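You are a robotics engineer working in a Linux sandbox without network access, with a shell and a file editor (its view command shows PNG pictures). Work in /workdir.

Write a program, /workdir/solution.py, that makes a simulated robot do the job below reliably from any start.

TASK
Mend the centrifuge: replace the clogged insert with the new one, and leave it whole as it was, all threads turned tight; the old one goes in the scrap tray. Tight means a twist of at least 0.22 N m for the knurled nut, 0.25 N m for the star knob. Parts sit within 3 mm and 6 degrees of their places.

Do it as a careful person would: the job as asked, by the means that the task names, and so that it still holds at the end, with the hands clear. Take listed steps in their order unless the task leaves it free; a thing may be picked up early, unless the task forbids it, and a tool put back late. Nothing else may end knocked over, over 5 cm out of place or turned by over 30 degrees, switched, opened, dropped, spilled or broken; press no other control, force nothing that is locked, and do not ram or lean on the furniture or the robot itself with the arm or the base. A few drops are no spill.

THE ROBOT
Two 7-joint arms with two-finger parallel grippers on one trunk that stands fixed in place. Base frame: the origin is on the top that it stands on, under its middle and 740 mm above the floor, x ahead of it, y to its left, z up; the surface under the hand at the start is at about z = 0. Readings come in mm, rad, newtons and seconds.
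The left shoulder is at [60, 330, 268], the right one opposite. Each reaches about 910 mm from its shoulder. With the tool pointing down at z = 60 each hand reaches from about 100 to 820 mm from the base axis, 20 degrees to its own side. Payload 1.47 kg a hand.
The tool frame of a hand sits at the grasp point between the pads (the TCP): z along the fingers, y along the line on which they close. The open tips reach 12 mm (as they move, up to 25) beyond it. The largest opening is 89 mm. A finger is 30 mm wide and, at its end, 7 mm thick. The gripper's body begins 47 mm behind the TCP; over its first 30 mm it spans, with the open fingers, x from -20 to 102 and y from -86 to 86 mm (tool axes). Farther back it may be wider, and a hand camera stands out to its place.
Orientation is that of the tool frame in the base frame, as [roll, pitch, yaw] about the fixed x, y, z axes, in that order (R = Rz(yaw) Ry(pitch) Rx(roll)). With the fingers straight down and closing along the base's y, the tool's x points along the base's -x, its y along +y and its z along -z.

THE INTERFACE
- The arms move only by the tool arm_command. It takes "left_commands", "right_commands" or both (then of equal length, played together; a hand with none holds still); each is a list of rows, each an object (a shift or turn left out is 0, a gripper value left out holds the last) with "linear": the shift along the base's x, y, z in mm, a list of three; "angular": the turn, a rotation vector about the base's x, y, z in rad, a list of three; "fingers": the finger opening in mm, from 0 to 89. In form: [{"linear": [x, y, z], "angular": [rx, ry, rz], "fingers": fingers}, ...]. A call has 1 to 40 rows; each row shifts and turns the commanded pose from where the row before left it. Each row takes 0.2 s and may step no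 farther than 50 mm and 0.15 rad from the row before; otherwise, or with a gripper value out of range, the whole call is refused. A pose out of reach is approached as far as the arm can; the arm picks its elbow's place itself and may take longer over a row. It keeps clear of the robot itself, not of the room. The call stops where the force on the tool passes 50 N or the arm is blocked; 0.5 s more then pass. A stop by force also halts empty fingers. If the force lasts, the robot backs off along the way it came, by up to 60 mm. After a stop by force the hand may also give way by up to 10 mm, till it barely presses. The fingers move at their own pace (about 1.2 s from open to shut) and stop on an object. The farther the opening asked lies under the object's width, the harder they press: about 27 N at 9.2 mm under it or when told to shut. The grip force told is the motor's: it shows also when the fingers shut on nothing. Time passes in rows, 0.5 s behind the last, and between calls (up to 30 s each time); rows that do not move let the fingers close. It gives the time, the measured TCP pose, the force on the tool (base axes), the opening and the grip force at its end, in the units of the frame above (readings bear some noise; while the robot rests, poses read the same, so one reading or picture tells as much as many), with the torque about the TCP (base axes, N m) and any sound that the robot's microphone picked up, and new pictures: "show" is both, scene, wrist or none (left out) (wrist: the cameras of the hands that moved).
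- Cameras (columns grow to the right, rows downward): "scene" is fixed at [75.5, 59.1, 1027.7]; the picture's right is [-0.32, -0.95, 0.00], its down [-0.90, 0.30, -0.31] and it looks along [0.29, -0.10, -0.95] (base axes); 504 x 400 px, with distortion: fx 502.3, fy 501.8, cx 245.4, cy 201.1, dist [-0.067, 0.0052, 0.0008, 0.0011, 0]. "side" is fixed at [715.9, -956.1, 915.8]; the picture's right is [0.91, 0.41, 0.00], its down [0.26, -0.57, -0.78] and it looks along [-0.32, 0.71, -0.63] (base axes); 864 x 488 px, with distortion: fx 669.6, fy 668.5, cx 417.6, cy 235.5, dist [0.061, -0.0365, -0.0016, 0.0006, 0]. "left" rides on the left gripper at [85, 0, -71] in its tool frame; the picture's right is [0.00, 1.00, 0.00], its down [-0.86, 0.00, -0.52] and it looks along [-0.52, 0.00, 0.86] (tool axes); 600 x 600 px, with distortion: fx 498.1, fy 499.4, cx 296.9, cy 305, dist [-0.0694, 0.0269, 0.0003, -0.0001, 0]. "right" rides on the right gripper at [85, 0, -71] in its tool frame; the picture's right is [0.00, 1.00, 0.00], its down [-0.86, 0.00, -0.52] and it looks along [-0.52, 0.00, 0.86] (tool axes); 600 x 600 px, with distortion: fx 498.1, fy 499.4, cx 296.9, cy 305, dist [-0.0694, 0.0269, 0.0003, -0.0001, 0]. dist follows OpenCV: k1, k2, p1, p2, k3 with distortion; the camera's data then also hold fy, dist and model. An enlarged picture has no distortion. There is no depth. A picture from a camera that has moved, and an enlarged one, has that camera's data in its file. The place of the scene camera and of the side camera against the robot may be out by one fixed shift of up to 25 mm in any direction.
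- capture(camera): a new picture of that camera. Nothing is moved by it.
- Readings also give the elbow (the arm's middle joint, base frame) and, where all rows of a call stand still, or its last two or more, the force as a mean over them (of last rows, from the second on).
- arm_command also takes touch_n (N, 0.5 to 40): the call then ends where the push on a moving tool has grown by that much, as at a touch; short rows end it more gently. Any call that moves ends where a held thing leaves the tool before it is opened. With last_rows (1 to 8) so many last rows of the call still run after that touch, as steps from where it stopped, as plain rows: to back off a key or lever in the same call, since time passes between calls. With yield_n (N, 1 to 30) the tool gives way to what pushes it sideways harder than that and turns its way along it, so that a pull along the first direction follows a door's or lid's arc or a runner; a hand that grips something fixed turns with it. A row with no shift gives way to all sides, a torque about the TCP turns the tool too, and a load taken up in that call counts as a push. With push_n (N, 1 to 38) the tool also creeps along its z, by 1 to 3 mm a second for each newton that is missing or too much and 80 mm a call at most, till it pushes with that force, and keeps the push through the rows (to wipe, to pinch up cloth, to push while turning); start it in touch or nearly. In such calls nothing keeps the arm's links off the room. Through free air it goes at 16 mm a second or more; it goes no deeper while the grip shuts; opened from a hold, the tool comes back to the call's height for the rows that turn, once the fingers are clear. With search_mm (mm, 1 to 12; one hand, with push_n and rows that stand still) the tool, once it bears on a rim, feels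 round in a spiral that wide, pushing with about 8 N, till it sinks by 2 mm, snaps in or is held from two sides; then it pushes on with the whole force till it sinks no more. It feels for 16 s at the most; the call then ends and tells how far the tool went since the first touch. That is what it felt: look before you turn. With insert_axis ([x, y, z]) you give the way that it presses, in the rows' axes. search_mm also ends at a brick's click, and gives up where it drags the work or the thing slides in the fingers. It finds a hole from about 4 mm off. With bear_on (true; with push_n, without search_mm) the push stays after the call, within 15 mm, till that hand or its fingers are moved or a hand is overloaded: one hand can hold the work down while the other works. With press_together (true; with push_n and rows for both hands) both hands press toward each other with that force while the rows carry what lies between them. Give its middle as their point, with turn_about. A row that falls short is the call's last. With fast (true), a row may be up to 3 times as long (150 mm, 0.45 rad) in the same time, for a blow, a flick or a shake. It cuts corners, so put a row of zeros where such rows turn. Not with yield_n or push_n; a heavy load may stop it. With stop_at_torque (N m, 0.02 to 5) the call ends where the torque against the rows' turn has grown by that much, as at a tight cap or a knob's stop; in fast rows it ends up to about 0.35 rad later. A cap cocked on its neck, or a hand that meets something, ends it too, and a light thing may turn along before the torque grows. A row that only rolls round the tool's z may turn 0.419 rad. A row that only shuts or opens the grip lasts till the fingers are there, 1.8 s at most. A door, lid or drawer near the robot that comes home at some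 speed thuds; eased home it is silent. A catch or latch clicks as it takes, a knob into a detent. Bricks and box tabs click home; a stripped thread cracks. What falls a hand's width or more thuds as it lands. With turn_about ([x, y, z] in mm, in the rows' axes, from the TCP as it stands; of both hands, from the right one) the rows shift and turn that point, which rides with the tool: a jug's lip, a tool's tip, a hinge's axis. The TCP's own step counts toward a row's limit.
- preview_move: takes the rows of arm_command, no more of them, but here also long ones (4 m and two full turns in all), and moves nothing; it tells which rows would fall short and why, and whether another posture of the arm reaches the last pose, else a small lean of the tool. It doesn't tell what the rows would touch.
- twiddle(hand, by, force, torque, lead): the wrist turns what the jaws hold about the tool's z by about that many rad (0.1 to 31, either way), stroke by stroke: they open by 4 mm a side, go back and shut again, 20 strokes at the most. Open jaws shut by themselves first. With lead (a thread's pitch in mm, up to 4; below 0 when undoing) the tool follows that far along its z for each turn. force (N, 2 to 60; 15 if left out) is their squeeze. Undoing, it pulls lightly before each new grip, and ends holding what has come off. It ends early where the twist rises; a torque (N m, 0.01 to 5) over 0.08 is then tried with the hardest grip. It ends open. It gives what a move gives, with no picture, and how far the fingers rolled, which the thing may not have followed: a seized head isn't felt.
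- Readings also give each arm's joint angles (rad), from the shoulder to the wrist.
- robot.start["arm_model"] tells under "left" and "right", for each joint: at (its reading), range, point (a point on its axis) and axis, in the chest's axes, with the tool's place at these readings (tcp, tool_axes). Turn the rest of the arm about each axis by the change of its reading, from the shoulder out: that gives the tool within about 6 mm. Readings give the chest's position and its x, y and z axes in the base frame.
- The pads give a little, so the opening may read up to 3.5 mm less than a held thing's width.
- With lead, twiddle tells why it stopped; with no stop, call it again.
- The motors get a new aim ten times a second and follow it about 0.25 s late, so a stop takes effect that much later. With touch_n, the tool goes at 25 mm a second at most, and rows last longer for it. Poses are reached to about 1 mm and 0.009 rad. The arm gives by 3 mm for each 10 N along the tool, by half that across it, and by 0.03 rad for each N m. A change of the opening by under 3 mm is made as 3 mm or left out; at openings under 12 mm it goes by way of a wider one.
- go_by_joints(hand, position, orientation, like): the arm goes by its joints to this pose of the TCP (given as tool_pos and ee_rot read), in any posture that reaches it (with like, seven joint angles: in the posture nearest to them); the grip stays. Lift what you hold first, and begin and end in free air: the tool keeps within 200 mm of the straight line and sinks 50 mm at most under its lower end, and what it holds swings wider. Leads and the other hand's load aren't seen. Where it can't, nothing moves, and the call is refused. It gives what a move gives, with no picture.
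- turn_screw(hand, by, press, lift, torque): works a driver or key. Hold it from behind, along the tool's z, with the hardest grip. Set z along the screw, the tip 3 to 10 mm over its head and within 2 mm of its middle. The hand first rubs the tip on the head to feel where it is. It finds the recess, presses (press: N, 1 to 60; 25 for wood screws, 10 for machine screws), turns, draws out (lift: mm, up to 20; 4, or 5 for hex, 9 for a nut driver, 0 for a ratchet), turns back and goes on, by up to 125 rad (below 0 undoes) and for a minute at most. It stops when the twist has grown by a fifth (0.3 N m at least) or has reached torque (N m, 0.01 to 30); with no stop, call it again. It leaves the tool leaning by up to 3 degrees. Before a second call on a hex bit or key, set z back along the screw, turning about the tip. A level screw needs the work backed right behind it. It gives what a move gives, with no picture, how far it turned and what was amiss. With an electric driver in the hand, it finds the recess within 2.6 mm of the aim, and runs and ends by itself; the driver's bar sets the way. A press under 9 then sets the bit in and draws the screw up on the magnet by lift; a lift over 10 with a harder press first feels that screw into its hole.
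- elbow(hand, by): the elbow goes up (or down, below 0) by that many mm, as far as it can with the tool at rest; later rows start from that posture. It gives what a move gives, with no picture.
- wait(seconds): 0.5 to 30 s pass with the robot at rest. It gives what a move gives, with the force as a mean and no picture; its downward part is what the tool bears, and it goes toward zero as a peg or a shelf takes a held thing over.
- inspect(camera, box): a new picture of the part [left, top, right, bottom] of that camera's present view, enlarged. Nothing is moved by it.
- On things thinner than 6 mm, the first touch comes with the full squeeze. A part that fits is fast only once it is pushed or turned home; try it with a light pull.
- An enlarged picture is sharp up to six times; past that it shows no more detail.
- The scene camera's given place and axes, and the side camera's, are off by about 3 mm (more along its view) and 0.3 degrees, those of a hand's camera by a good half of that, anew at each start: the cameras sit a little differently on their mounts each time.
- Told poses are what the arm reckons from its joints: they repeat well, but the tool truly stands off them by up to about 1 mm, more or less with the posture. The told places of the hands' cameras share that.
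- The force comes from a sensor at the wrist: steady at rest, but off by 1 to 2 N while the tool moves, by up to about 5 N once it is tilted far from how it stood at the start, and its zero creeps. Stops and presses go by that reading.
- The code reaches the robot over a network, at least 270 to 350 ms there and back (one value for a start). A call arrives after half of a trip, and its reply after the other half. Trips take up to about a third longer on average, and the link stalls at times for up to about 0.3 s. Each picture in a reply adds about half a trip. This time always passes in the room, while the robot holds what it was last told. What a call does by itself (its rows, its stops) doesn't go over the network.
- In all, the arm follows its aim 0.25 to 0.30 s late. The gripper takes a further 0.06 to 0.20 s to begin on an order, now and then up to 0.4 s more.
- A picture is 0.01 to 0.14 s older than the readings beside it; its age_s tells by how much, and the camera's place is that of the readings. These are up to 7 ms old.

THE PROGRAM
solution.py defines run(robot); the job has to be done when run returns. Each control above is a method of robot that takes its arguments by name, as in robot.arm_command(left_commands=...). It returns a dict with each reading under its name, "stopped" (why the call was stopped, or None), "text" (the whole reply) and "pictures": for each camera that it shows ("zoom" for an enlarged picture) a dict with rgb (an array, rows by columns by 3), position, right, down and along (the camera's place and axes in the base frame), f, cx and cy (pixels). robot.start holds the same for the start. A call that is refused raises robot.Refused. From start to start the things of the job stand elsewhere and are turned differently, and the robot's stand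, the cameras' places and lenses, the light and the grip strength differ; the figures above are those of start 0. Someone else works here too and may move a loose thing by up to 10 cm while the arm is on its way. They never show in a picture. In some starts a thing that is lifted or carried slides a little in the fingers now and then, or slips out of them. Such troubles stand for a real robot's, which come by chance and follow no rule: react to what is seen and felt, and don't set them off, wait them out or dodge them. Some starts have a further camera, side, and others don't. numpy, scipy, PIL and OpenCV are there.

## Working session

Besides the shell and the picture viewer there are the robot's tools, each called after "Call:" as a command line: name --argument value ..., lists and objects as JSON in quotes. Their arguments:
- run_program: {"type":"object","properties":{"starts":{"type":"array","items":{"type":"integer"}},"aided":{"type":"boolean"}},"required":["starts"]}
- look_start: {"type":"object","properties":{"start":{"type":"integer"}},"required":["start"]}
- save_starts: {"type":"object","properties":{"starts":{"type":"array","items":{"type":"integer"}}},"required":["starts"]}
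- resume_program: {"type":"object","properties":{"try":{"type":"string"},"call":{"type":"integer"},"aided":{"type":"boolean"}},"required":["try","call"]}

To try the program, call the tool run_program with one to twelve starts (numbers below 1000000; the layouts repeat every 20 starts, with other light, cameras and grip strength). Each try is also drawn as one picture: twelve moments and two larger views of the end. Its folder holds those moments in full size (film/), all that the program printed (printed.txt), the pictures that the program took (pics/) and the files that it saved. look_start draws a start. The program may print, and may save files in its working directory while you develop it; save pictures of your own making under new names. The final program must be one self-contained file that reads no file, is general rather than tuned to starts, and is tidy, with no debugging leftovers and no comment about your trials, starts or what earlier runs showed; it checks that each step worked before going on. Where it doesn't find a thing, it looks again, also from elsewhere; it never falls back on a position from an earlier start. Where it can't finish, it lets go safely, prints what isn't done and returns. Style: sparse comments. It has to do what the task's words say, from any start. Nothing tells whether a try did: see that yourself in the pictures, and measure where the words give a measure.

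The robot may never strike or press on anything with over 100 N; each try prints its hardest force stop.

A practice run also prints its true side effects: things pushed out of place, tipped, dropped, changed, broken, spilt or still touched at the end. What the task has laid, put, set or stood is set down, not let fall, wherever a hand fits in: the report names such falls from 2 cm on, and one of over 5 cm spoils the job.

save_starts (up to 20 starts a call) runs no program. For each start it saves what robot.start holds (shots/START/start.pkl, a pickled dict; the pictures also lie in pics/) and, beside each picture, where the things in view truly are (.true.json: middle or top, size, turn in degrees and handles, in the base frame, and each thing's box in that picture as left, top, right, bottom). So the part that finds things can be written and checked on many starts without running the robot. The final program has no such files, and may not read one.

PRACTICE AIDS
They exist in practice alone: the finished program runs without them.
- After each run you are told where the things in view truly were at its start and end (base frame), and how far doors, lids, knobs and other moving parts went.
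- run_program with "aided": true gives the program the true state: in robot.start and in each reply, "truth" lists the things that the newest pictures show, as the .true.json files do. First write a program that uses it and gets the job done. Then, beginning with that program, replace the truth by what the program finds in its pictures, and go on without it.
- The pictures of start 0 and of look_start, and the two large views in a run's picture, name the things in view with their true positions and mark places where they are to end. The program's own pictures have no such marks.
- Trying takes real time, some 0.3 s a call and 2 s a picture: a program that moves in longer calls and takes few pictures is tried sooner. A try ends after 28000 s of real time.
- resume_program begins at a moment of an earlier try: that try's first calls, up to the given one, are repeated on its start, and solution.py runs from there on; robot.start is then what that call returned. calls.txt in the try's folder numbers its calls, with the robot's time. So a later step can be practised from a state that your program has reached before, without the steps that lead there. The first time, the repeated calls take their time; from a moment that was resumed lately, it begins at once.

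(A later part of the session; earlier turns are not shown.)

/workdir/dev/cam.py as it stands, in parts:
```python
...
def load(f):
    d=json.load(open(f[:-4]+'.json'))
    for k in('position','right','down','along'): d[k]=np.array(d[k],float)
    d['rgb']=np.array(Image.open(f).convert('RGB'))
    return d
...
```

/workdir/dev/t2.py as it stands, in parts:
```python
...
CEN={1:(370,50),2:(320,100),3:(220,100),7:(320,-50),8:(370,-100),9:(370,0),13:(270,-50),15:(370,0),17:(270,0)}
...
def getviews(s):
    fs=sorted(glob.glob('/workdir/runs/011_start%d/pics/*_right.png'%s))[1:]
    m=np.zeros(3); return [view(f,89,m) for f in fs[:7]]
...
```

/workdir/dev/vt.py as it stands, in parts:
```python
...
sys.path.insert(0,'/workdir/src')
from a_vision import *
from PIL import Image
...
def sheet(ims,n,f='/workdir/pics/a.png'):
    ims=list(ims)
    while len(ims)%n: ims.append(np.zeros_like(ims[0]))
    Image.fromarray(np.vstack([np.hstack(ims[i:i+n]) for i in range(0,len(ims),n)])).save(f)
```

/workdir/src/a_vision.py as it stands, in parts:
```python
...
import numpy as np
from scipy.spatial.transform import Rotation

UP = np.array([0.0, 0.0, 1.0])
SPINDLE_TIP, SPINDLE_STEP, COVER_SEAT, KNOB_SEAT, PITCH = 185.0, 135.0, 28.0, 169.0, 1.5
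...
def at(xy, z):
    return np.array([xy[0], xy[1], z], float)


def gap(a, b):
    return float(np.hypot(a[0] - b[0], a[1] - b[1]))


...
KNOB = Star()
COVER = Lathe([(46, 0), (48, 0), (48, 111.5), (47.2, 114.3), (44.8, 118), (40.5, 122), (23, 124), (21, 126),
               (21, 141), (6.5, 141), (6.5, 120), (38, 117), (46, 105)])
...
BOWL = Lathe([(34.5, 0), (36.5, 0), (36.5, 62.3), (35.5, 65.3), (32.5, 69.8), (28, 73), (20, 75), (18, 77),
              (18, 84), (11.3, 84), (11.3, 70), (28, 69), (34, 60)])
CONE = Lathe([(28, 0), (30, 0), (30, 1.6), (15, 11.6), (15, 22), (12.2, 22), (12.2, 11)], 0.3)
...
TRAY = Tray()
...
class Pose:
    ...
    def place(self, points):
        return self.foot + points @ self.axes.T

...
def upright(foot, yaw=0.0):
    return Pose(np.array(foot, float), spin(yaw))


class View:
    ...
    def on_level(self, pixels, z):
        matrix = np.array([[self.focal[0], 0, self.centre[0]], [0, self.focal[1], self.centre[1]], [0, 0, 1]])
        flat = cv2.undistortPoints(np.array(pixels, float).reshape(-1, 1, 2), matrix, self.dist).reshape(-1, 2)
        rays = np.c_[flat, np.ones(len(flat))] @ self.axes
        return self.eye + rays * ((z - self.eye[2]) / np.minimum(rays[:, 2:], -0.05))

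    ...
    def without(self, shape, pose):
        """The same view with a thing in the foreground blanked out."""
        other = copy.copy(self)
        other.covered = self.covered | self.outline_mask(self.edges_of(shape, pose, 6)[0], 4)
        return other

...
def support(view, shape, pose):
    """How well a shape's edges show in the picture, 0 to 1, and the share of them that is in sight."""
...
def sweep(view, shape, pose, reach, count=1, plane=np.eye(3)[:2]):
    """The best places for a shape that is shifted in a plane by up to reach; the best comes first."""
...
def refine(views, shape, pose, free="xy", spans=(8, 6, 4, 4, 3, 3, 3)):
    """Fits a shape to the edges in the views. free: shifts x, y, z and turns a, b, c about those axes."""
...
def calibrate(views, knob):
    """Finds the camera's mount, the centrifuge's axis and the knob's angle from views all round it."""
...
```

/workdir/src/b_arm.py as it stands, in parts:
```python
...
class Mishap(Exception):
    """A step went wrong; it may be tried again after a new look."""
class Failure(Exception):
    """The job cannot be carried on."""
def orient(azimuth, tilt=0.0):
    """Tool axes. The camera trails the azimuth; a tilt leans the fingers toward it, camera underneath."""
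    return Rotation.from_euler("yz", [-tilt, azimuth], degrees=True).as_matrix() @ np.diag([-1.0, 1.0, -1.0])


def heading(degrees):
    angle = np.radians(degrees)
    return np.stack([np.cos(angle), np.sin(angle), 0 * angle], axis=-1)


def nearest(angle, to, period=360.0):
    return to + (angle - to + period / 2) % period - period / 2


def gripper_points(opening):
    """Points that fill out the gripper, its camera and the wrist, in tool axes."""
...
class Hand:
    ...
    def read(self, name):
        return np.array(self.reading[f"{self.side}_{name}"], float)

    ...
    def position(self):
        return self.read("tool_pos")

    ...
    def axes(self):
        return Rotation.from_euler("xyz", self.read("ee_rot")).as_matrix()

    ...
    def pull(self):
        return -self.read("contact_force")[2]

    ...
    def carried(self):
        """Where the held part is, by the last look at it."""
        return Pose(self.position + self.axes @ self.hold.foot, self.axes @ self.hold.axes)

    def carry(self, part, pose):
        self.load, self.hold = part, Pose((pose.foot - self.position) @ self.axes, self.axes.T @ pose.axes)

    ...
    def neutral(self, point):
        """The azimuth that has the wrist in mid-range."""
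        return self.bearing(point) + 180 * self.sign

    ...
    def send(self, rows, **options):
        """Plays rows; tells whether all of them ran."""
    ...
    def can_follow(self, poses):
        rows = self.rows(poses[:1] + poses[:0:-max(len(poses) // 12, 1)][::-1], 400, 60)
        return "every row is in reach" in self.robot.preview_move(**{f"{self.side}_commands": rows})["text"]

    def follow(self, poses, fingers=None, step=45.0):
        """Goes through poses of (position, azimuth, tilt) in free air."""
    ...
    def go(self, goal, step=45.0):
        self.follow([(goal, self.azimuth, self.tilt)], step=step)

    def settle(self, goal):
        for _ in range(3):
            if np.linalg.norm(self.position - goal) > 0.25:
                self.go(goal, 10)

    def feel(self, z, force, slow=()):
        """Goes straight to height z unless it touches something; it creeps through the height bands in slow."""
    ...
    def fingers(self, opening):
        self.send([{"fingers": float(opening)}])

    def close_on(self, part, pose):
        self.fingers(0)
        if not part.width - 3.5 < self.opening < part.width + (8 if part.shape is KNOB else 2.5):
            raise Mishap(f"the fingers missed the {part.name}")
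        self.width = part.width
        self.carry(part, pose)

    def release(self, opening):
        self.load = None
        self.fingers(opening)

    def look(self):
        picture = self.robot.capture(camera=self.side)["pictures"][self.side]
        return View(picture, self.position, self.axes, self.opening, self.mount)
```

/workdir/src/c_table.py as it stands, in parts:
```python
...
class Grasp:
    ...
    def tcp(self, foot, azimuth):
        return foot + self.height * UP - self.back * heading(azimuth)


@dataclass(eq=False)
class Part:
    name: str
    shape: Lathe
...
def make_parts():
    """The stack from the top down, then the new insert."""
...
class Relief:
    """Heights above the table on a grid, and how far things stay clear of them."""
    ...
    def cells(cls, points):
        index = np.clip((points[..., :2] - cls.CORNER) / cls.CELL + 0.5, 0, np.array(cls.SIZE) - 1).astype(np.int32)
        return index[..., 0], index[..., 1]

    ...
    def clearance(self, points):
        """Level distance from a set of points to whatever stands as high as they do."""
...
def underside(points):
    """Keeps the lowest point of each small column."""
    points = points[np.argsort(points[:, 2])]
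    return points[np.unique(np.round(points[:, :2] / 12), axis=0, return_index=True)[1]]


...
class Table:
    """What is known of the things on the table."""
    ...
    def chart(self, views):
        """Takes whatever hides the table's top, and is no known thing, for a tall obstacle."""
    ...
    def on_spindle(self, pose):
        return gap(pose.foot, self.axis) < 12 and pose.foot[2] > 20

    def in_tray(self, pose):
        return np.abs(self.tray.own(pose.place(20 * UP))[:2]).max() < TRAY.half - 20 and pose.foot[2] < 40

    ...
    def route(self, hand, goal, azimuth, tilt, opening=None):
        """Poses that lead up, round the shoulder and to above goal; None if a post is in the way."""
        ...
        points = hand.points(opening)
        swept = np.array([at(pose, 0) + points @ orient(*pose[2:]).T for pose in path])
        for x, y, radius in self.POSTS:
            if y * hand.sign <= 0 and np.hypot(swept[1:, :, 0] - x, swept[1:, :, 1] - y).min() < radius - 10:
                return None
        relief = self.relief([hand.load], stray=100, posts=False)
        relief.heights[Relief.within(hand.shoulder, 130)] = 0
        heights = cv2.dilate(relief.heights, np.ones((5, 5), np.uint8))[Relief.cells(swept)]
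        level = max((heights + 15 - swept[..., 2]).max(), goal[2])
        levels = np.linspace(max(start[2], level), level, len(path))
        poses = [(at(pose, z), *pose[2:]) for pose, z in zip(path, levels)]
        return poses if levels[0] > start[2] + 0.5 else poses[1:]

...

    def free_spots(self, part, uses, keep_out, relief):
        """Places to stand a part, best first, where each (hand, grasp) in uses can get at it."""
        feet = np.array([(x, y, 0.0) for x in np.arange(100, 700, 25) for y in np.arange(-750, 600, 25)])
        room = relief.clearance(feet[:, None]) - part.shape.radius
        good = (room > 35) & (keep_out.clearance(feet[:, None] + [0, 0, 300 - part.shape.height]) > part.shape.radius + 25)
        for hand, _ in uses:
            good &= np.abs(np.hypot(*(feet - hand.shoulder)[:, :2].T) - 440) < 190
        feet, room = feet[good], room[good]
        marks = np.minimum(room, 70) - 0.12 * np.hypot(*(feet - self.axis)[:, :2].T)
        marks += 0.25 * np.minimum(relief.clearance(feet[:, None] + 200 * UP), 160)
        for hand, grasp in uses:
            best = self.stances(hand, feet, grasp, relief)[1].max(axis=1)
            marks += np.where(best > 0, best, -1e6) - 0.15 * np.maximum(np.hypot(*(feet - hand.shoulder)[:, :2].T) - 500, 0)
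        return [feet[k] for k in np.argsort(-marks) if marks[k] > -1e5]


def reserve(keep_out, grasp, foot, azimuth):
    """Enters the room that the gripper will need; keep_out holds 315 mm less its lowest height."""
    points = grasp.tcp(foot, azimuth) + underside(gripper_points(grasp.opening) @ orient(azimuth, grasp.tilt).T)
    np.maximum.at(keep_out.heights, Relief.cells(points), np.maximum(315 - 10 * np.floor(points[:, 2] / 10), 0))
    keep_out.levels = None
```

```bash
cd /workdir/src && python3 - <<'E'
s=open('c_table.py').read()
a=s.index('\n\ndef reserve(')
s=s[:a]
s=s.replace('''    def free_spots(self, part, uses, keep_out, relief):''','''    def free_spots(self, part, uses, needed, relief):''')
s=s.replace('''        good = (room > 35) & (keep_out.clearance(feet[:, None] + [0, 0, 300 - part.shape.height]) > part.shape.radius + 25)
''','''        good = room > 35
        for points in needed:
            low = points[points[:, 2] < part.shape.height + 20]
            if len(low):
                good &= np.linalg.norm(feet[:, None, :2] - low[:, :2], axis=2).min(axis=1) > part.shape.radius + 25
''')
s=s.replace('''        level = max((heights + 15 - swept[..., 2]).max(), goal[2])
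        levels = np.linspace(max(start[2], level), level, len(path))
        poses''','''        need = maximum_filter1d((heights + 18 - swept[..., 2]).max(axis=1), 5)
        need = np.maximum(need, np.linspace(start[2], goal[2], len(path)))
        levels = np.minimum(np.maximum.accumulate(need), np.maximum.accumulate(need[::-1])[::-1])
        poses''')
s=s.replace('''        return foot + self.height * UP - self.back * heading(azimuth)
''','''        return foot + self.height * UP - self.back * heading(azimuth)

    def room(self, foot, azimuth):
        """The underside of the open gripper."""
        return self.tcp(foot, azimuth) + underside(gripper_points(self.opening) @ orient(azimuth, self.tilt).T)
''')
open('c_table.py','w').write(s)
s=open('a_vision.py').read()
s=s.replace("from scipy.spatial","from scipy.ndimage import maximum_filter1d\nfrom scipy.spatial")
open('a_vision.py','w').write(s)
E
cat > d_job.py <<'E'


# ---------------------------------------------------------------- the job

class Job:
    SURE = 0.55
    SURVEY = ((330, 230), (380, 0), (430, -250), (400, -480))
    ELSEWHERE = ((230, 80), (520, 120), (260, -180), (580, -380), (250, 330), (280, -620))

    def __init__(self, robot):
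        self.robot = robot
        self.hand, self.helper = Hand(robot, "right"), Hand(robot, "left")
        self.parts = make_parts()
        *self.stack, self.old, self.new = self.parts
        self.table = Table(self.parts)
        self.needed, self.seats, self.stance = [], {}, {}

    def run(self):
        self.stow(self.helper)
        self.survey()
        self.plan()
        for part in self.stack:
            self.persist(self.park, part)
        self.persist(self.scrap, self.old)
        for part in [self.new] + self.stack[::-1]:
            self.persist(self.install, part)
        self.stow(self.hand)

    def persist(self, step, part):
        for _ in range(7):
            try:
                step(part)
                return
            except Mishap as trouble:
                print(f"{trouble}; looking again")
                self.recover(part)
        raise Failure(f"the {part.name} could not be handled")

    # ---- getting about

    def travel(self, hand, stances, tilt, hover=0.0, opening=None):
        """Goes to above the first (tcp, azimuth) that the arm can get to, and returns that azimuth."""
        for tcp, azimuth in stances[:12]:
            poses = self.table.route(hand, tcp + hover * UP, azimuth, tilt, opening)
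            if poses and hand.can_follow(poses + [(tcp, azimuth, tilt)]):
                hand.follow(poses, opening)
                return azimuth
        return None

    def stow(self, hand):
        bearing = 70.0 if hand is self.helper else -25.0
        goal = at(hand.shoulder + 430 * heading(bearing), 420)
        roll = np.clip(hand.azimuth - hand.neutral(hand.position), -140, 140)
        if self.travel(hand, [(goal, hand.neutral(goal) + r) for r in (roll, roll / 2, 0)], 0.0) is None:
            raise Failure(f"the {hand.side} arm cannot be put aside")

    def overlook(self, hand, xy):
        """A picture straight down on a place."""
        point = at(xy, 0)
        far = np.clip(gap(point, hand.shoulder) - 36, 250, 590)
        goals = [at(hand.shoulder + r * heading(hand.bearing(point)), 420) for r in (far, (far + 420) / 2, 420)]
        opening = None if hand.load else 89
        if self.travel(hand, [(goal, hand.neutral(goal)) for goal in goals], -31.0, opening=opening) is None:
            raise Failure("no view of the table can be reached")
        hand.rest()
        return hand.look()

    def over_spindle(self, part, foot, hover):
        hand, grasp = self.hand, part.grasp
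        relief = self.table.relief([part], spindle=False)
        azimuths = self.table.azimuths(hand, at(foot, part.seat), grasp, relief) if grasp.tilt else [hand.neutral(foot)]
        azimuths.sort(key=lambda azimuth: abs(azimuth - self.stance.get(grasp.tilt, azimuth)))
        azimuth = self.travel(hand, [(grasp.tcp(at(foot, part.seat), a), a) for a in azimuths], grasp.tilt, hover,
                              None if hand.load else grasp.opening)
        if azimuth is None:
            raise Mishap(f"there is no way to the spindle for the {part.name}")
        self.stance[grasp.tilt] = azimuth

    # ---- finding things

    def survey(self):
        hand, table = self.hand, self.table
        views, knob = [], None
        for spots in (self.SURVEY, self.ELSEWHERE):
            for view in [self.overlook(hand, spot) for spot in spots]:
                views.append(view)
                knob = max(knob or self.find_knob(view), self.find_knob(view), key=lambda pose: pose.support)
            table.tray, self.new.pose = self.find_tray(views), self.find_upright(views, self.new)
            if knob.support > self.SURE and table.tray and self.new.pose:
                break
        else:
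            raise Failure("the centrifuge, the new insert and the scrap tray were not all found")
        self.set_axis(knob)
        table.chart(views)
        self.over_spindle(self.stack[0], table.axis, 55)
        middle, round_about = hand.azimuth - hand.wrist, []
        hand.go(at(table.axis, 250))
        for turn in (-120, 0, 120):
            hand.roll(middle + turn - hand.azimuth)
            hand.rest()
            round_about.append(hand.look())
        knob = calibrate(round_about, knob)
        if knob.support < self.SURE:
            raise Failure("the star knob does not show on the centrifuge")
        self.set_axis(knob)

    def set_axis(self, knob):
        self.table.axis = at(knob.foot, 0)
        for part in self.stack + [self.old]:
            part.pose = upright(at(knob.foot, part.seat), knob.yaw)

    @staticmethod
    def find_knob(view):
        """The knob, where it sits on the outer cover."""
        fits = []
        for cover in sweep(view, COVER, upright(at(view.eye, COVER_SEAT)), 300, 3):
            knob = match([view], KNOB, upright(at(cover.foot, KNOB_SEAT)), 8, count=1)
            cover = refine([view.without(KNOB, knob)], COVER, cover)
            fits.append(replace(knob, support=min(knob.support, cover.support) * (gap(knob.foot, cover.foot) < 5)))
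        return max(fits, key=lambda pose: pose.support)

    @staticmethod
    def find_tray(views):
        fits = []
        for view in views:
            yellow = (view.green - np.median(view.green) > 0.22) & (view.warmth > np.median(view.warmth)) & ~view.covered
            count, _, stats, middles = cv2.connectedComponentsWithStats(np.uint8(yellow))
            if count > 1 and stats[1:, 4].max() > 4000:
                middle = view.on_level(middles[1 + stats[1:, 4].argmax()], 15)[0]
                fit = match([view], TRAY, upright(at(middle, 0)), 45)
                fits.append(replace(fit, support=fit.support * min(1, 0.3 + support(view, TRAY, fit)[1])))
        return max([fit for fit in fits if fit.support > Job.SURE], key=lambda pose: pose.support, default=None)

    def find_upright(self, views, part, near=None, reach=320):
        fits = []
        for view in views:
            for guess in sweep(view, part.shape, upright(at(view.eye if near is None else near, 0)), reach, 4):
                fit = match([view], part.shape, guess, 3, count=1)
                others = [p for p in self.parts if p.pose and p is not part]
                if all(gap(fit.foot, p.pose.foot) > p.shape.radius for p in others):
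                    fits.append(fit)
        return max([fit for fit in fits if fit.support > 0.7], key=lambda pose: pose.support, default=None)

    def sight(self, hand, part, reach, free="xy"):
        """Looks for a part close to where it should be."""
        pose = match([hand.look()], part.shape, part.pose, reach, free)
        if pose.support < self.SURE or np.linalg.norm(pose.foot - part.pose.foot) > reach + 4:
            raise Mishap(f"the {part.name} is not where it was")
        part.pose = pose
        return pose

    def sight_load(self, hand):
        """Measures how the part sits in the fingers; tells whether it showed."""
        expected = hand.carried
        pose = match([hand.look()], hand.load.shape, expected, 7, "xyz", hand.axes.T[[0, 2]])
        shown = pose.support > self.SURE and np.linalg.norm(pose.foot - expected.foot) < 14
        if shown:
            hand.carry(hand.load, pose)
        return shown

    def recover(self, part):
        hand = self.hand
        if not hand.load:
            hand.fingers(max(hand.opening, part.grasp.opening))
        near = part.pose.foot if hand.load else at(hand.position, 0)
        if not hand.feel(hand.position[2] + 25, 15):
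            raise Failure("the hand is caught")
        view = self.overlook(hand, near)
        self.table.tray = self.find_tray([view]) or self.table.tray
        if hand.load:
            return
        spots = [None] + list(self.SURVEY + self.ELSEWHERE)
        for spot in spots:
            view = view if spot is None else self.overlook(hand, spot)
            pose = self.find_upright([view], part)
            if pose:
                part.pose = pose
                return
        raise Failure(f"the {part.name} is lost")

    # ---- planning

    def plan(self):
        """Keeps room free for the slanted grasps, before anything is put down."""
        hand, table, cone = self.hand, self.table, self.stack[-1]
        stripped = table.relief(self.stack + [self.old])
        jobs = [(self.old.pose.foot, table.relief(spindle=False)), (at(table.tray.foot, TRAY.floor), stripped),
                (self.new.pose.foot, table.relief(self.parts))]
        for foot, relief in jobs:
            for azimuth in table.azimuths(hand, foot, self.new.grasp, relief)[:2]:
                self.needed.append(self.new.grasp.room(foot, azimuth))
        for spot in table.free_spots(cone, [(hand, cone.grasp)], self.needed, stripped)[:1]:
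            self.needed.append(cone.grasp.room(spot, table.azimuths(hand, spot, cone.grasp, stripped)[0]))
            self.needed.append(spot + cone.shape.radius * heading(np.arange(0, 360, 30)))

    # ---- taking and putting

    def pick_up(self, hand, part, grasp):
        """Takes a part that stands on the table; tells whether there was a way to it."""
        foot = part.pose.foot
        azimuths = self.table.azimuths(hand, foot, grasp, self.table.relief([part]))
        if part.shape is KNOB:
            azimuths = [nearest(part.pose.yaw, azimuth, 60) for azimuth in azimuths]
        hover = part.shape.height + 45 - grasp.height + (0 if grasp.tilt else 10)
        azimuth = self.travel(hand, [(grasp.tcp(foot, a), a) for a in azimuths], grasp.tilt, hover, grasp.opening)
        if azimuth is None:
            return False
        if not hand.feel(foot[2] + grasp.height + hover, 6):
            raise Mishap(f"something stands in the way to the {part.name}")
        pose = self.sight(hand, part, 15)
        if part.shape is KNOB:
            hand.roll(nearest(pose.yaw, azimuth, 60) - azimuth)
        tcp = grasp.tcp(pose.foot, azimuth)
        hand.settle(at(tcp, hand.position[2]))
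        if not hand.feel(tcp[2], 5):
            raise Mishap(f"the fingers met something at the {part.name}")
        hand.settle(grasp.tcp(self.sight(hand, part, 5).foot, azimuth))
        hand.close_on(part, part.pose)
        hand.go(hand.position + 20 * UP, 10)
        return True

    def set_down(self, hand, part, grasp, spots, relief):
        """Stands the held part on the first spot that can be reached."""
        offset = hand.carried.foot[2] - (hand.position[2] - grasp.height)
        for spot in spots:
            stances = [(grasp.tcp(spot, a), a) for a in self.table.azimuths(hand, spot, grasp, relief)]
            if self.travel(hand, stances[:12 // len(spots) + 2], grasp.tilt, 45 - offset) is not None:
                break
        else:
            raise Mishap(f"there is no way to put the {part.name} down")
        self.sight_load(hand)
        part.pose = replace(hand.carried, foot=at(hand.carried.foot, spot[2]))
        touch = hand.position[2] - (hand.carried.foot[2] - spot[2])
        hand.feel(touch - 5, 4, [(touch - 6, touch + 8)])
        if hand.position[2] > touch + 4:
            self.sight_load(hand)
            if hand.carried.foot[2] > spot[2] + 4:
                raise Mishap(f"something is under the {part.name}")
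        hand.release(grasp.opening)
        self.sight(hand, part, 6)
        hand.go(hand.position + (part.shape.height + 40 - grasp.height) * UP, 20)

    def take_off(self, part):
        """Lifts the topmost part off the spindle."""
        hand, grasp, foot = self.hand, part.grasp, part.pose.foot
        self.over_spindle(part, foot, SPINDLE_TIP + 35 - foot[2] - grasp.height + 25 * bool(grasp.tilt))
        tcp = grasp.tcp(foot, hand.azimuth)
        hand.settle(at(tcp, hand.position[2]))
        if not hand.feel(tcp[2], 6):
            raise Mishap(f"the fingers met something at the {part.name}")
        hand.settle(tcp)
        seen = self.sight(hand, part, 4, "xyz")
        part.pose = replace(seen, foot=at(seen.foot if grasp.tilt else foot, foot[2]))
        hand.settle(grasp.tcp(part.pose.foot, hand.azimuth))
        if part.torque:
            self.unscrew(part)
        else:
            hand.close_on(part, part.pose)
        self.sight_load(hand)
        self.seats.setdefault(part.shape, hand.carried.foot)
        if not hand.feel(hand.position[2] + 10, 14):
            raise Mishap(f"the {part.name} does not come off")
        hand.go(hand.position + (SPINDLE_TIP + 20 - hand.carried.foot[2]) * UP, 20)
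        self.sight_load(hand)

    def put_on(self, part):
        """Lowers the held part over the spindle until it rests; returns the height of its foot."""
        hand = self.hand
        seat = self.seats[part.shape] if part.grasp.tilt else self.table.axis
        self.over_spindle(part, seat, SPINDLE_TIP + 20 - part.seat)
        hand.settle(hand.position + at(seat, SPINDLE_TIP + 15) - hand.carried.foot)
        self.sight_load(hand)
        hand.settle(hand.position + at(seat, SPINDLE_TIP + 15) - hand.carried.foot)
        above = hand.position[2] - hand.carried.foot[2]
        rest = part.seat + (11 if part.shape is KNOB else 9 if part.torque else 0)
        inner = {COVER: 120, BOWL: 70, CONE: 11}.get(part.shape, 0)
        bands = [(z + above - 5, z + above + 6) for z in (SPINDLE_TIP - inner, SPINDLE_STEP - inner, rest)]
        centre = hand.position
        offsets = [r * heading(a) for r, n in ((1.3, 6), (2.8, 10)) for a in np.arange(n) * 360 / n]
        for offset in offsets:
            hand.feel(rest + above - 5, 5, bands)
            if hand.carried.foot[2] < rest + (4 if part.torque else 2.5):
                part.pose = replace(hand.carried, foot=at(self.table.axis, hand.carried.foot[2]))
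                return
            z = hand.position[2]
            bands.append((z - 5, z + 6))
            hand.go(hand.position + 3 * UP)
            hand.settle(at(centre + offset, z + 3))
        hand.go(at(centre, SPINDLE_TIP + 20 + above), 20)
        raise Mishap(f"the {part.name} does not go down over the spindle")

    # ---- threads

    def stroke_ends(self, part):
        """The lowest and highest azimuth for a grip that the wrist allows."""
        middle = self.hand.azimuth - self.hand.wrist
        if part.shape is not KNOB:
            return middle - 150, middle + 150
        return nearest(part.pose.yaw, middle - 128, 60), nearest(part.pose.yaw, middle + 128, 60)

    def is_threaded(self, slack):
        """Tries the held part with a light pull."""
        hand = self.hand
        hand.send([{"linear": [0, 0, 2.5]}] + [{}] * 3)
        caught = hand.pull - slack > 2.2
        hand.send([{"linear": [0, 0, -2.5]}])
        return caught

    def unscrew(self, part):
        hand = self.hand
        hand.rest()
        slack = hand.pull
        for _ in range(16):
            low, high = self.stroke_ends(part)
            hand.roll(low - hand.azimuth)
            hand.close_on(part, part.pose)
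            if not hand.roll(high - low, PITCH * (high - low) / 360):
                raise Mishap(f"the {part.name} does not turn")
            part.pose = hand.carried
            if part.pose.foot[2] > part.seat + 6.5 and not self.is_threaded(slack):
                return
            hand.release(part.grasp.opening)
        raise Failure(f"the {part.name} does not come off its thread")

    def start_thread(self, part):
        hand = self.hand
        hand.go(hand.position + 2 * UP)
        hand.rest()
        slack = hand.pull
        for _ in range(4):
            low, high = self.stroke_ends(part)
            hand.roll(high - hand.azimuth)
            hand.feel(hand.position[2] - 8, 3, [(0, 400)])
            hand.roll(low - high, pace=12, push_n=4, stop_at_torque=0.12)
            hand.send([{"linear": [0, 0, 1.2]}])
            part.pose = hand.carried
            if self.is_threaded(slack):
                return
            hand.go(hand.position + 1.5 * UP)
        raise Mishap(f"the {part.name} does not take its thread")

    def screw_down(self, part):
        hand = self.hand
        for _ in range(14):
            hand.release(part.grasp.opening)
            low, high = self.stroke_ends(part)
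            hand.roll(high - hand.azimuth)
            hand.rest()
            seen = self.sight(hand, part, 3, "xyz")
            part.pose = replace(seen, foot=at(self.table.axis, seen.foot[2]))
            hand.settle(part.grasp.tcp(part.pose.foot, 0))
            if part.shape is KNOB:
                hand.roll(nearest(part.pose.yaw, high, 60) - hand.azimuth)
            hand.rest()
            idle = hand.twist
            hand.close_on(part, part.pose)
            turn = nearest(hand.azimuth, low, 60) - hand.azimuth
            near = part.pose.foot[2] < part.seat + 3
            done = hand.roll(turn, PITCH * turn / 360, 4 if near else 23, stop_at_torque=0.1)
            if not done:
                for _ in range(30):
                    hand.rest()
                    if hand.twist - idle > 0.40:
                        hand.release(part.grasp.opening)
                        return
                    hand.roll(-2)
            part.pose = hand.carried
        raise Failure(f"the {part.name} does not get tight")

    # ---- the steps

    def park(self, part):
        hand, table = self.hand, self.table
        if hand.load is not part:
            if not table.on_spindle(part.pose):
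                return
            self.take_off(part)
        relief = table.relief([part])
        needed = self.needed[:-2] if part is self.stack[-1] else self.needed
        for keep in (needed, []):
            spots = table.free_spots(part, [(hand, part.grasp)], keep, relief)
            if spots:
                return self.set_down(hand, part, part.grasp, spots[:4], relief)
        raise Failure(f"there is no room for the {part.name}")

    def scrap(self, part):
        hand, table = self.hand, self.table
        if hand.load is not part:
            if table.in_tray(part.pose):
                return
            if table.on_spindle(part.pose):
                self.take_off(part)
            elif not self.pick_up(hand, part, part.top_grasp):
                raise Mishap(f"there is no way to the {part.name}")
        grasp = part.grasp if abs(hand.hold.axes[0, 2]) > 0.4 else part.top_grasp
        self.set_down(hand, part, grasp, [at(table.tray.foot, TRAY.floor)], table.relief([part]))
        table.tray = self.find_tray([self.overlook(hand, table.tray.foot)]) or table.tray
        if not table.in_tray(part.pose):
            raise Mishap(f"the {part.name} is not in the tray")

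    def shift(self, part):
        """Stands a part somewhere that leaves room for its own grasp."""
        grasp = part.top_grasp or part.grasp
        for hand in (self.hand, self.helper):
            relief = self.table.relief([part])
            if not self.table.azimuths(hand, part.pose.foot, grasp, relief):
                continue
            spots = self.table.free_spots(part, [(hand, grasp), (self.hand, part.grasp)], self.needed[:2], relief)
            if hand is self.helper:
                self.stow(self.hand)
            moved = spots and self.pick_up(hand, part, grasp)
            if moved:
                self.set_down(hand, part, grasp, spots[:4], relief)
            if hand is self.helper:
                self.stow(hand)
            if moved:
                return
        raise Mishap(f"there is no way to the {part.name}")

    def install(self, part):
        hand = self.hand
        if hand.load is not part and not self.pick_up(hand, part, part.grasp):
            self.shift(part)
            if not self.pick_up(hand, part, part.grasp):
                raise Mishap(f"there is no way to the {part.name}")
        self.put_on(part)
        if part.torque:
            self.start_thread(part)
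            self.screw_down(part)
        else:
            hand.release(part.grasp.opening)
        part.pose = replace(part.pose, foot=at(self.table.axis, part.seat))
        seen = self.sight(hand, part, 4, "xyz")
        if abs(seen.foot[2] - part.seat) > 2.5:
            raise Mishap(f"the {part.name} is not home")
        part.pose = replace(part.pose, foot=at(self.table.axis, part.seat))
        hand.go(at(hand.position, max(SPINDLE_TIP + 45, hand.position[2] + 25)), 30)


def run(robot):
    job = Job(robot)
    try:
        job.run()
        print("The centrifuge is mended.")
    except (Failure, Mishap) as trouble:
        print(f"Not done: {trouble}.")
E
cat > z_debug.py <<'E'


# ================= DEBUG
import traceback, time as _time, pickle as _pickle, sys as _sys
_LOG = open("log.txt", "w")
_S = {"t": 0, "n": 0, "truth": {}, "views": []}
def _r(a, k=1): return np.round(np.array(a, float), k).tolist()
def log(*a):
    _LOG.write("%.0f #%d " % (_S["t"], _S["n"]) + " ".join(str(x) for x in a) + "\n"); _LOG.flush()
class _Robot:
    def __init__(s, r): s.r = r; s.start = r.start; s.Refused = r.Refused
    def __getattr__(s, k):
        f = getattr(s.r, k)
        def call(**kw):
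            try: out = f(**kw)
            except s.r.Refused as e:
                log("REFUSED", k, str(e)[:200]); raise
            _S["n"] += 1; _S["t"] = out.get("t", _S["t"]); who = "<".join(_sys._getframe(i).f_code.co_name for i in (2, 3, 4))
            if k == "arm_command":
                side = "left" if "left_commands" in kw else "right"
                extra = [l for l in out["text"].split("\n") if not l.startswith(("left", "right", "chest", "t:", "stopped"))]
                log(" ", side[0], who, len(kw[side + "_commands"]), out[side + "_tool_pos"], "q7 %.0f" % np.degrees(out[side + "_joint angles"][6]), "F", out[side + "_contact_force"], "Tz", out[side + "_ft_torque"][2],
                    "w", out[side + "_opening"], out[side + "_gripper_force"], (out["stopped"] or "")[:90], extra or "")
            elif k == "preview_move" and "every row is in reach" not in out["text"]: log("  preview", out["text"][:260].replace("\n", " "))
            elif k == "capture":
                _S["cap"] = _S["n"]
                _S["truth"] = {t["name"]: t for t in out.get("truth", []) if "centre" in t}
            return out
        return call
def _fmt(x):
    if isinstance(x, Part): return x.name
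    if isinstance(x, Pose): return "P(%s y%.0f l%.0f s%.2f)" % (_r(x.foot, 2), x.yaw, x.lean, x.support)
    if isinstance(x, Hand): return x.side
    if isinstance(x, (float, np.floating)): return "%.1f" % x
    if isinstance(x, np.ndarray) and x.size < 5: return str(_r(x))
    if isinstance(x, (bool, int, str, type(None), np.bool_)): return str(x)
    if isinstance(x, Lathe) or x is TRAY: return next(k for k, v in globals().items() if v is x)
    return "."
def _wrap(owner, name, enter=True):
    f = getattr(owner, name) if owner else globals()[name]
    static = owner and isinstance(owner.__dict__[name], staticmethod)
    def g(*a, **k):
        args = [_fmt(x) for x in a]
        if enter: log(">", name, *[x for x in args if x != "."])
        try: out = f(*a, **k)
        except (Mishap, Failure) as e:
            log("!", name, e); raise
        if out is not None or not enter: log("<", name, *([] if enter else [x for x in args if x != "."]), "=", _fmt(out))
        return out
    if owner: setattr(owner, name, staticmethod(g) if static else g)
    else: globals()[name] = g
for _n in "survey plan pick_up set_down take_off put_on unscrew start_thread screw_down park scrap shift install recover stow right_up find".split():
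    if hasattr(Job, _n): _wrap(Job, _n)
for _n in "travel find_knob find_tray find_upright is_threaded".split():
    if hasattr(Job, _n): _wrap(Job, _n, False)
_wrap(None, "calibrate", False)
_look = Hand.look
def _look2(self):
    v = _look(self); v.number = _S["cap"]
    _S["views"].append(dict(n=v.number, side=self.side, tcp=v.tcp, tool=v.tool, opening=v.opening, told=v.told, mount=self.mount.copy(), truth=_S["truth"], fits=[]))
    return v
Hand.look = _look2
_match = match
def match(views, shape, pose, reach, *a, **k):
    out = _match(views, shape, pose, reach, *a, **k)
    who = _sys._getframe(1).f_code.co_name
    if who.startswith("sight"):
        log("  ", who, _fmt(shape), _fmt(out), "d", _r(out.foot - pose.foot, 2))
        _S["views"][-1]["fits"].append((_sys._getframe(2).f_code.co_name, who, _fmt(shape), pose.foot, pose.axes, out.foot, out.axes, out.support))
    return out
_run = run
def run(robot):
    _init = Job.__init__
    def init(self, r): _init(self, r); _S["job"] = self
    Job.__init__ = init
    try: _run(_Robot(robot))
    except Exception:
        log(traceback.format_exc()); print(traceback.format_exc()[-700:])
    j = _S["job"]
    log("mount", _r(j.hand.mount, 2), "axis", j.table.axis)
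    _pickle.dump(dict(views=_S["views"], fixed=j.table.fixed.astype(np.int16), mount=j.hand.mount, axis=j.table.axis), open("dump.pkl", "wb"))
    print("t", _S["t"])
E
cat > /workdir/dev/build.sh <<'E'
#!/bin/sh
cd /workdir/src
cat a_vision.py b_arm.py c_table.py d_job.py > clean.py
if [ "$1" = clean ]; then cp clean.py ../solution.py; else cat clean.py z_debug.py $1 > ../solution.py; fi
python3 -m pyflakes clean.py 2>/dev/null; python3 -c "import clean"
E
chmod +x /workdir/dev/build.sh; /workdir/dev/build.sh; cd /workdir/dev; sed -i 's/from a_vision import/from clean import/' vt.py; sed -i '/import a_vision as V/d' t2.py
cat > t9.py <<'E'
from t2 import *
import time,pickle
class Fake:
    Refused=Exception
ims=[]
for s,c in list(CEN.items()):
    vs=getviews(s); r=Fake(); r.start=pickle.load(open('/workdir/shots/%d/start.pkl'%s,'rb')); j=Job(r); t=time.time()
    knobs=[j.find_knob(v) for v in vs[:3]]; knob=max(knobs,key=lambda p:p.support)
    j.table.tray=j.find_tray(vs[:3]); j.new.pose=j.find_upright(vs[:3],j.new); j.set_axis(knob); j.table.chart(vs[:3])
    print(s,['%.2f'%k.support for k in knobs],knob.foot.round(),j.table.tray.foot.round(),'%.0f %.2f'%(j.table.tray.yaw,j.table.tray.support),j.new.pose.foot.round(),'%.2f'%j.new.pose.support,'%.1fs'%(time.time()-t),end=' ')
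    k=calibrate(vs[3:6],knob); j.set_axis(k); t=time.time(); j.plan(); print('%.2f'%k.support,len(j.needed),end=' ')
    for p in j.stack:
        rel=j.table.relief([p]); sp=j.table.free_spots(p,[(j.hand,p.grasp)],j.needed[:-2] if p is j.stack[-1] else j.needed,rel); p.pose=upright(sp[0]); print(len(sp),end=' ')
    print('%.1fs'%(time.time()-t))
    h=j.table.relief().heights; im=cv2.applyColorMap(np.uint8(np.clip(h,0,300)**0.5*14.5),cv2.COLORMAP_BONE)
    for k,n in enumerate(j.needed):
        i,jj=Relief.cells(n[n[:,2]<160]); im[i,jj]=[(255,0,0),(0,255,0),(0,128,255),(255,255,0)][k//2%4]
    ims.append(cv2.resize(im[30:200,40:320][::-1,::-1],None,fx=2,fy=2,interpolation=0))
sheet(ims,3)
E
python3 t9.py
```

```text
1 ['0.00', '0.87', '0.68'] [369.  49. 169.] [ 390. -258.   -0.] 0 0.97 [206. 212.   0.] 0.96 11.5s 0.78 8 119 22 76 60 19 27 0.5s
2 ['0.00', '0.87', '0.74'] [322. 104. 169.] [ 168. -111.    0.] -4 0.98 [217. 132.   0.] 0.95 10.5s 0.79 7 139 30 103 89 38 50 0.5s
3 ['0.00', '0.86', '0.73'] [220. 102. 169.] [ 170. -138.   -0.] -15 0.98 [325. 174.   0.] 0.94 9.7s 0.80 6 71 2 66 55 10 9 0.5s
7 ['0.00', '0.86', '0.75'] [319. -50. 169.] [ 224. -388.    0.] -24 0.98 [181.  79.   0.] 0.97 10.0s 0.83 8 160 46 154 119 48 71 0.6s
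8 ['0.00', '0.83', '0.70'] [372. -99. 169.] [ 220. -440.    0.] 16 0.97 [206. 112.   0.] 0.93 9.9s 0.80 8 213 53 215 190 103 149 0.6s
9 ['0.00', '0.87', '0.71'] [371.   1. 169.] [ 314. -300.    0.] -25 0.98 [274. 216.   0.] 0.97 10.1s 0.77 8 160 30 144 122 57 37 0.6s
13 ['0.16', '0.84', '0.72'] [271. -50. 169.] [ 288. -418.   -0.] -33 0.97 [211. 217.   0.] 0.95 9.7s 0.78 8 92 23 83 70 24 42 0.5s
15 ['0.00', '0.88', '0.71'] [372.   1. 169.] [ 352. -364.    0.] -9 0.97 [219. 198.   0.] 0.96 9.9s 0.81 8 149 39 101 77 31 33 0.6s
17 ['0.38', '0.88', '0.71'] [269.   1. 169.] [ 269. -309.    0.] -24 0.98 [223. 156.   0.] 0.98 10.2s 0.79 7 56 5 57 36 9 19 0.5s
```

View /workdir/pics/a.png

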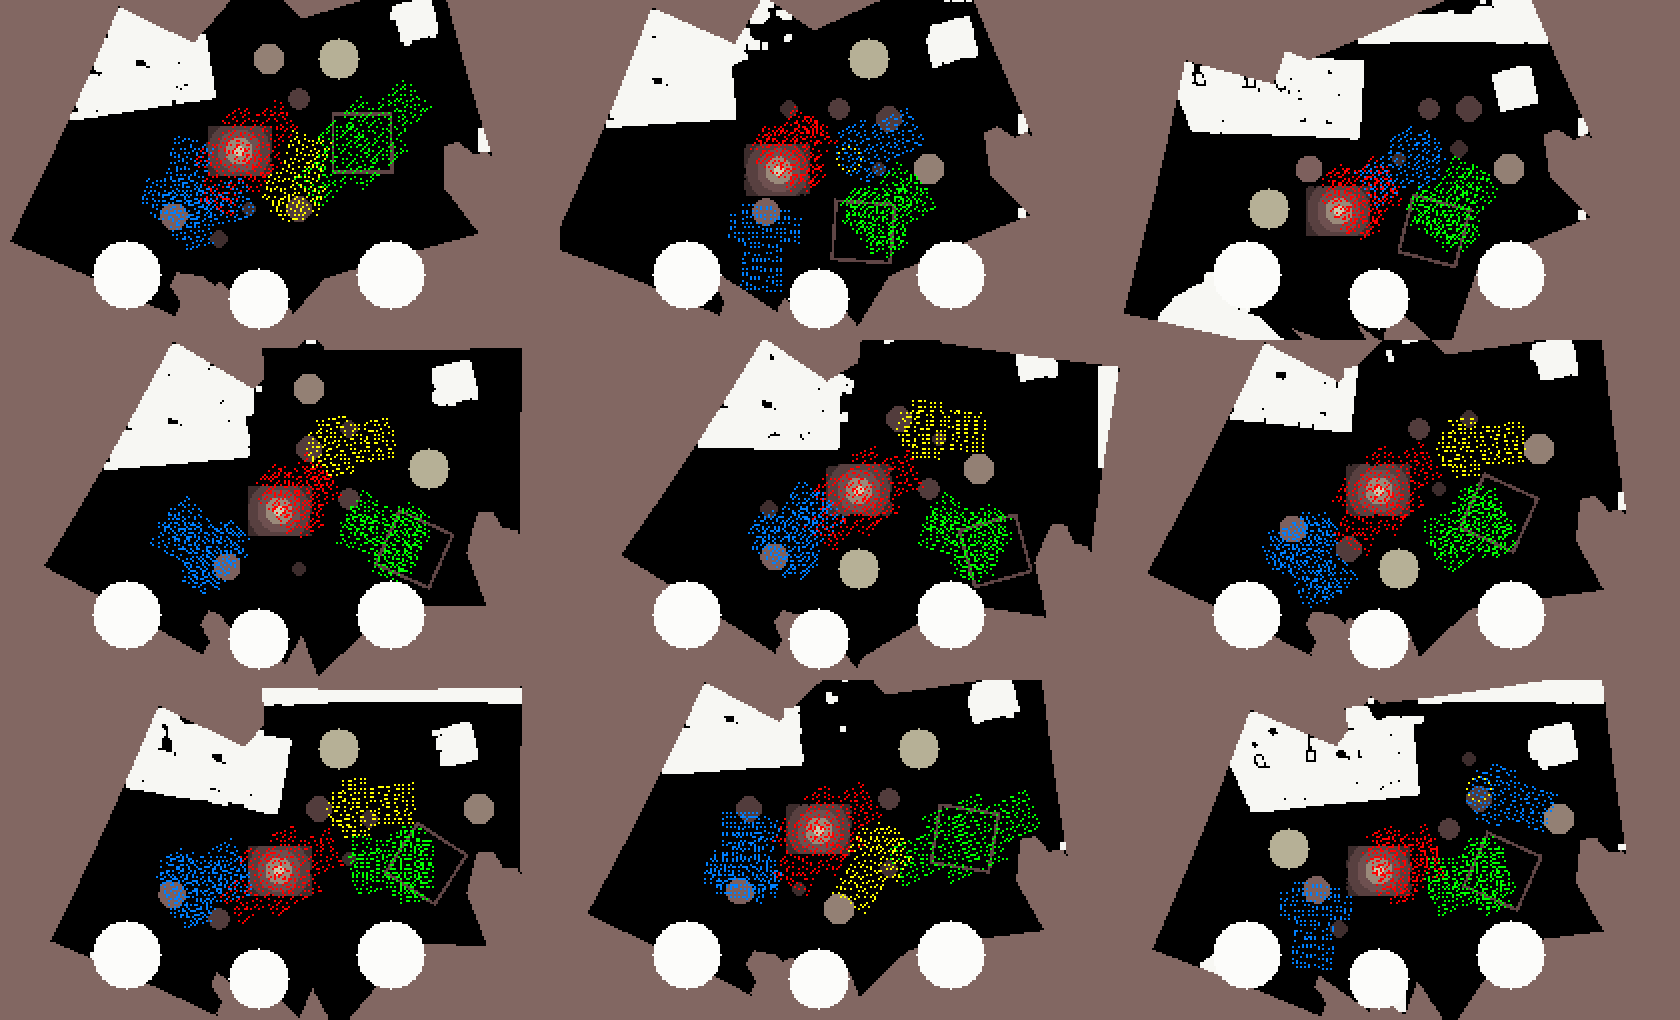

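```bash
cd /workdir/src && cat > z_exp.py <<'E'
def _exp(self):
    self.stow(self.helper); self.survey(); self.plan()
    k=self.stack[0]
    self.persist(self.park,k); self.persist(self.install,k)
Job.run=_exp
E
/workdir/dev/build.sh z_exp.py
```

```text
(no output)
```

Call:
run_program --starts '[0,3,4,12]' --aided true

```text
start 0: the program ran to its end; ended at 321 s after 159 calls; force stops 0; side effects: none; picture: runs/012_start0/film.png
truly, at the start (base frame, mm): new insert middle [356.0, 94.0, 27.0], turned 122.0 degrees; outer cover middle [370.0, -50.0, 99.0], turned -90.0 degrees; star knob middle [370.0, -50.0, 180.0], turned -90.0 degrees; scrap tray top [283.0, -279.0, 4.0], turned -51.0 degrees; leaflet middle [618.0, 104.0, 133.0], turned -73.0 degrees; scrap tray middle [283.0, -279.0, 15.0], turned -51.0 degrees
truly, at the end (base frame, mm): new insert middle [356.0, 94.0, 27.0], turned 122.0 degrees; outer cover middle [370.0, -50.0, 99.0], turned -90.0 degrees; star knob middle [226.0, 76.0, 11.0], turned 38.0 degrees; scrap tray top [283.0, -279.0, 4.0], turned -51.0 degrees
the star knob is not where it was; looking again
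Not done: the star knob is lost.
t 320.1

start 3: the program ran to its end; ended at 472 s after 247 calls; force stops 0; side effects: none; picture: runs/012_start3/film.png
truly, at the start (base frame, mm): new insert middle [325.0, 173.0, 27.0], turned -113.0 degrees; outer cover middle [220.0, 100.0, 99.0], turned -90.0 degrees; star knob middle [220.0, 100.0, 180.0], turned -90.0 degrees; scrap tray top [170.0, -140.0, 4.0], turned -105.0 degrees; leaflet middle [504.0, 252.0, 133.0], turned -93.0 degrees; scrap tray middle [170.0, -140.0, 15.0], turned -105.0 degrees
truly, at the end (base frame, mm): new insert middle [325.0, 173.0, 27.0], turned -113.0 degrees; outer cover middle [220.0, 100.0, 99.0], turned -90.0 degrees; star knob middle [220.0, 100.0, 180.0], turned -85.0 degrees; scrap tray top [170.0, -140.0, 4.0], turned -105.0 degrees; scrap tray middle [170.0, -140.0, 15.0], turned -105.0 degrees; leaflet middle [504.0, 252.0, 133.0], turned -93.0 degrees
The centrifuge is mended.
t 472.2

start 4: the program ran to its end; ended at 475 s after 249 calls; force stops 0; side effects: none; picture: runs/012_start4/film.png
truly, at the start (base frame, mm): new insert middle [411.0, 277.0, 27.0], turned -63.0 degrees; outer cover middle [370.0, 150.0, 99.0], turned -90.0 degrees; star knob middle [370.0, 150.0, 180.0], turned -90.0 degrees; scrap tray top [193.0, -173.0, 4.0], turned -58.0 degrees; leaflet middle [610.0, 280.0, 133.0], turned -87.0 degrees
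truly, at the end (base frame, mm): new insert middle [411.0, 277.0, 27.0], turned -63.0 degrees; outer cover middle [370.0, 150.0, 99.0], turned -90.0 degrees; star knob middle [370.0, 150.0, 180.0], turned 84.0 degrees; scrap tray top [193.0, -173.0, 4.0], turned -58.0 degrees; leaflet middle [610.0, 280.0, 133.0], turned -87.0 degrees; scrap tray middle [193.0, -173.0, 15.0], turned -58.0 degrees
The centrifuge is mended.
t 474.6

start 12: the program ran to its end; ended at 193 s after 83 calls; force stops 0; side effects: spin knob is still touched; picture: runs/012_start12/film.png
truly, at the start (base frame, mm): new insert middle [162.0, -13.0, 27.0], turned -5.0 degrees; outer cover middle [270.0, -150.0, 99.0], turned -90.0 degrees; star knob middle [270.0, -150.0, 180.0], turned -90.0 degrees; scrap tray top [201.0, -467.0, 4.0], turned -78.0 degrees; leaflet middle [544.0, -20.0, 133.0], turned -91.0 degrees; scrap tray middle [201.0, -467.0, 15.0], turned -78.0 degrees; rotor liner box middle [560.0, -570.0, 35.0], turned -76.0 degrees
truly, at the end (base frame, mm): new insert middle [162.0, -13.0, 27.0], turned -5.0 degrees; outer cover middle [270.0, -150.0, 99.0], turned -90.0 degrees; star knob middle [270.0, -150.0, 189.0], turned -89.0 degrees; scrap tray top [201.0, -467.0, 4.0], turned -78.0 degrees; leaflet middle [544.0, -20.0, 133.0], turned -91.0 degrees; scrap tray middle [201.0, -467.0, 15.0], turned -78.0 degrees
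the star knob does not come off; looking again
Not done: the hand is caught.
t 192.6
```

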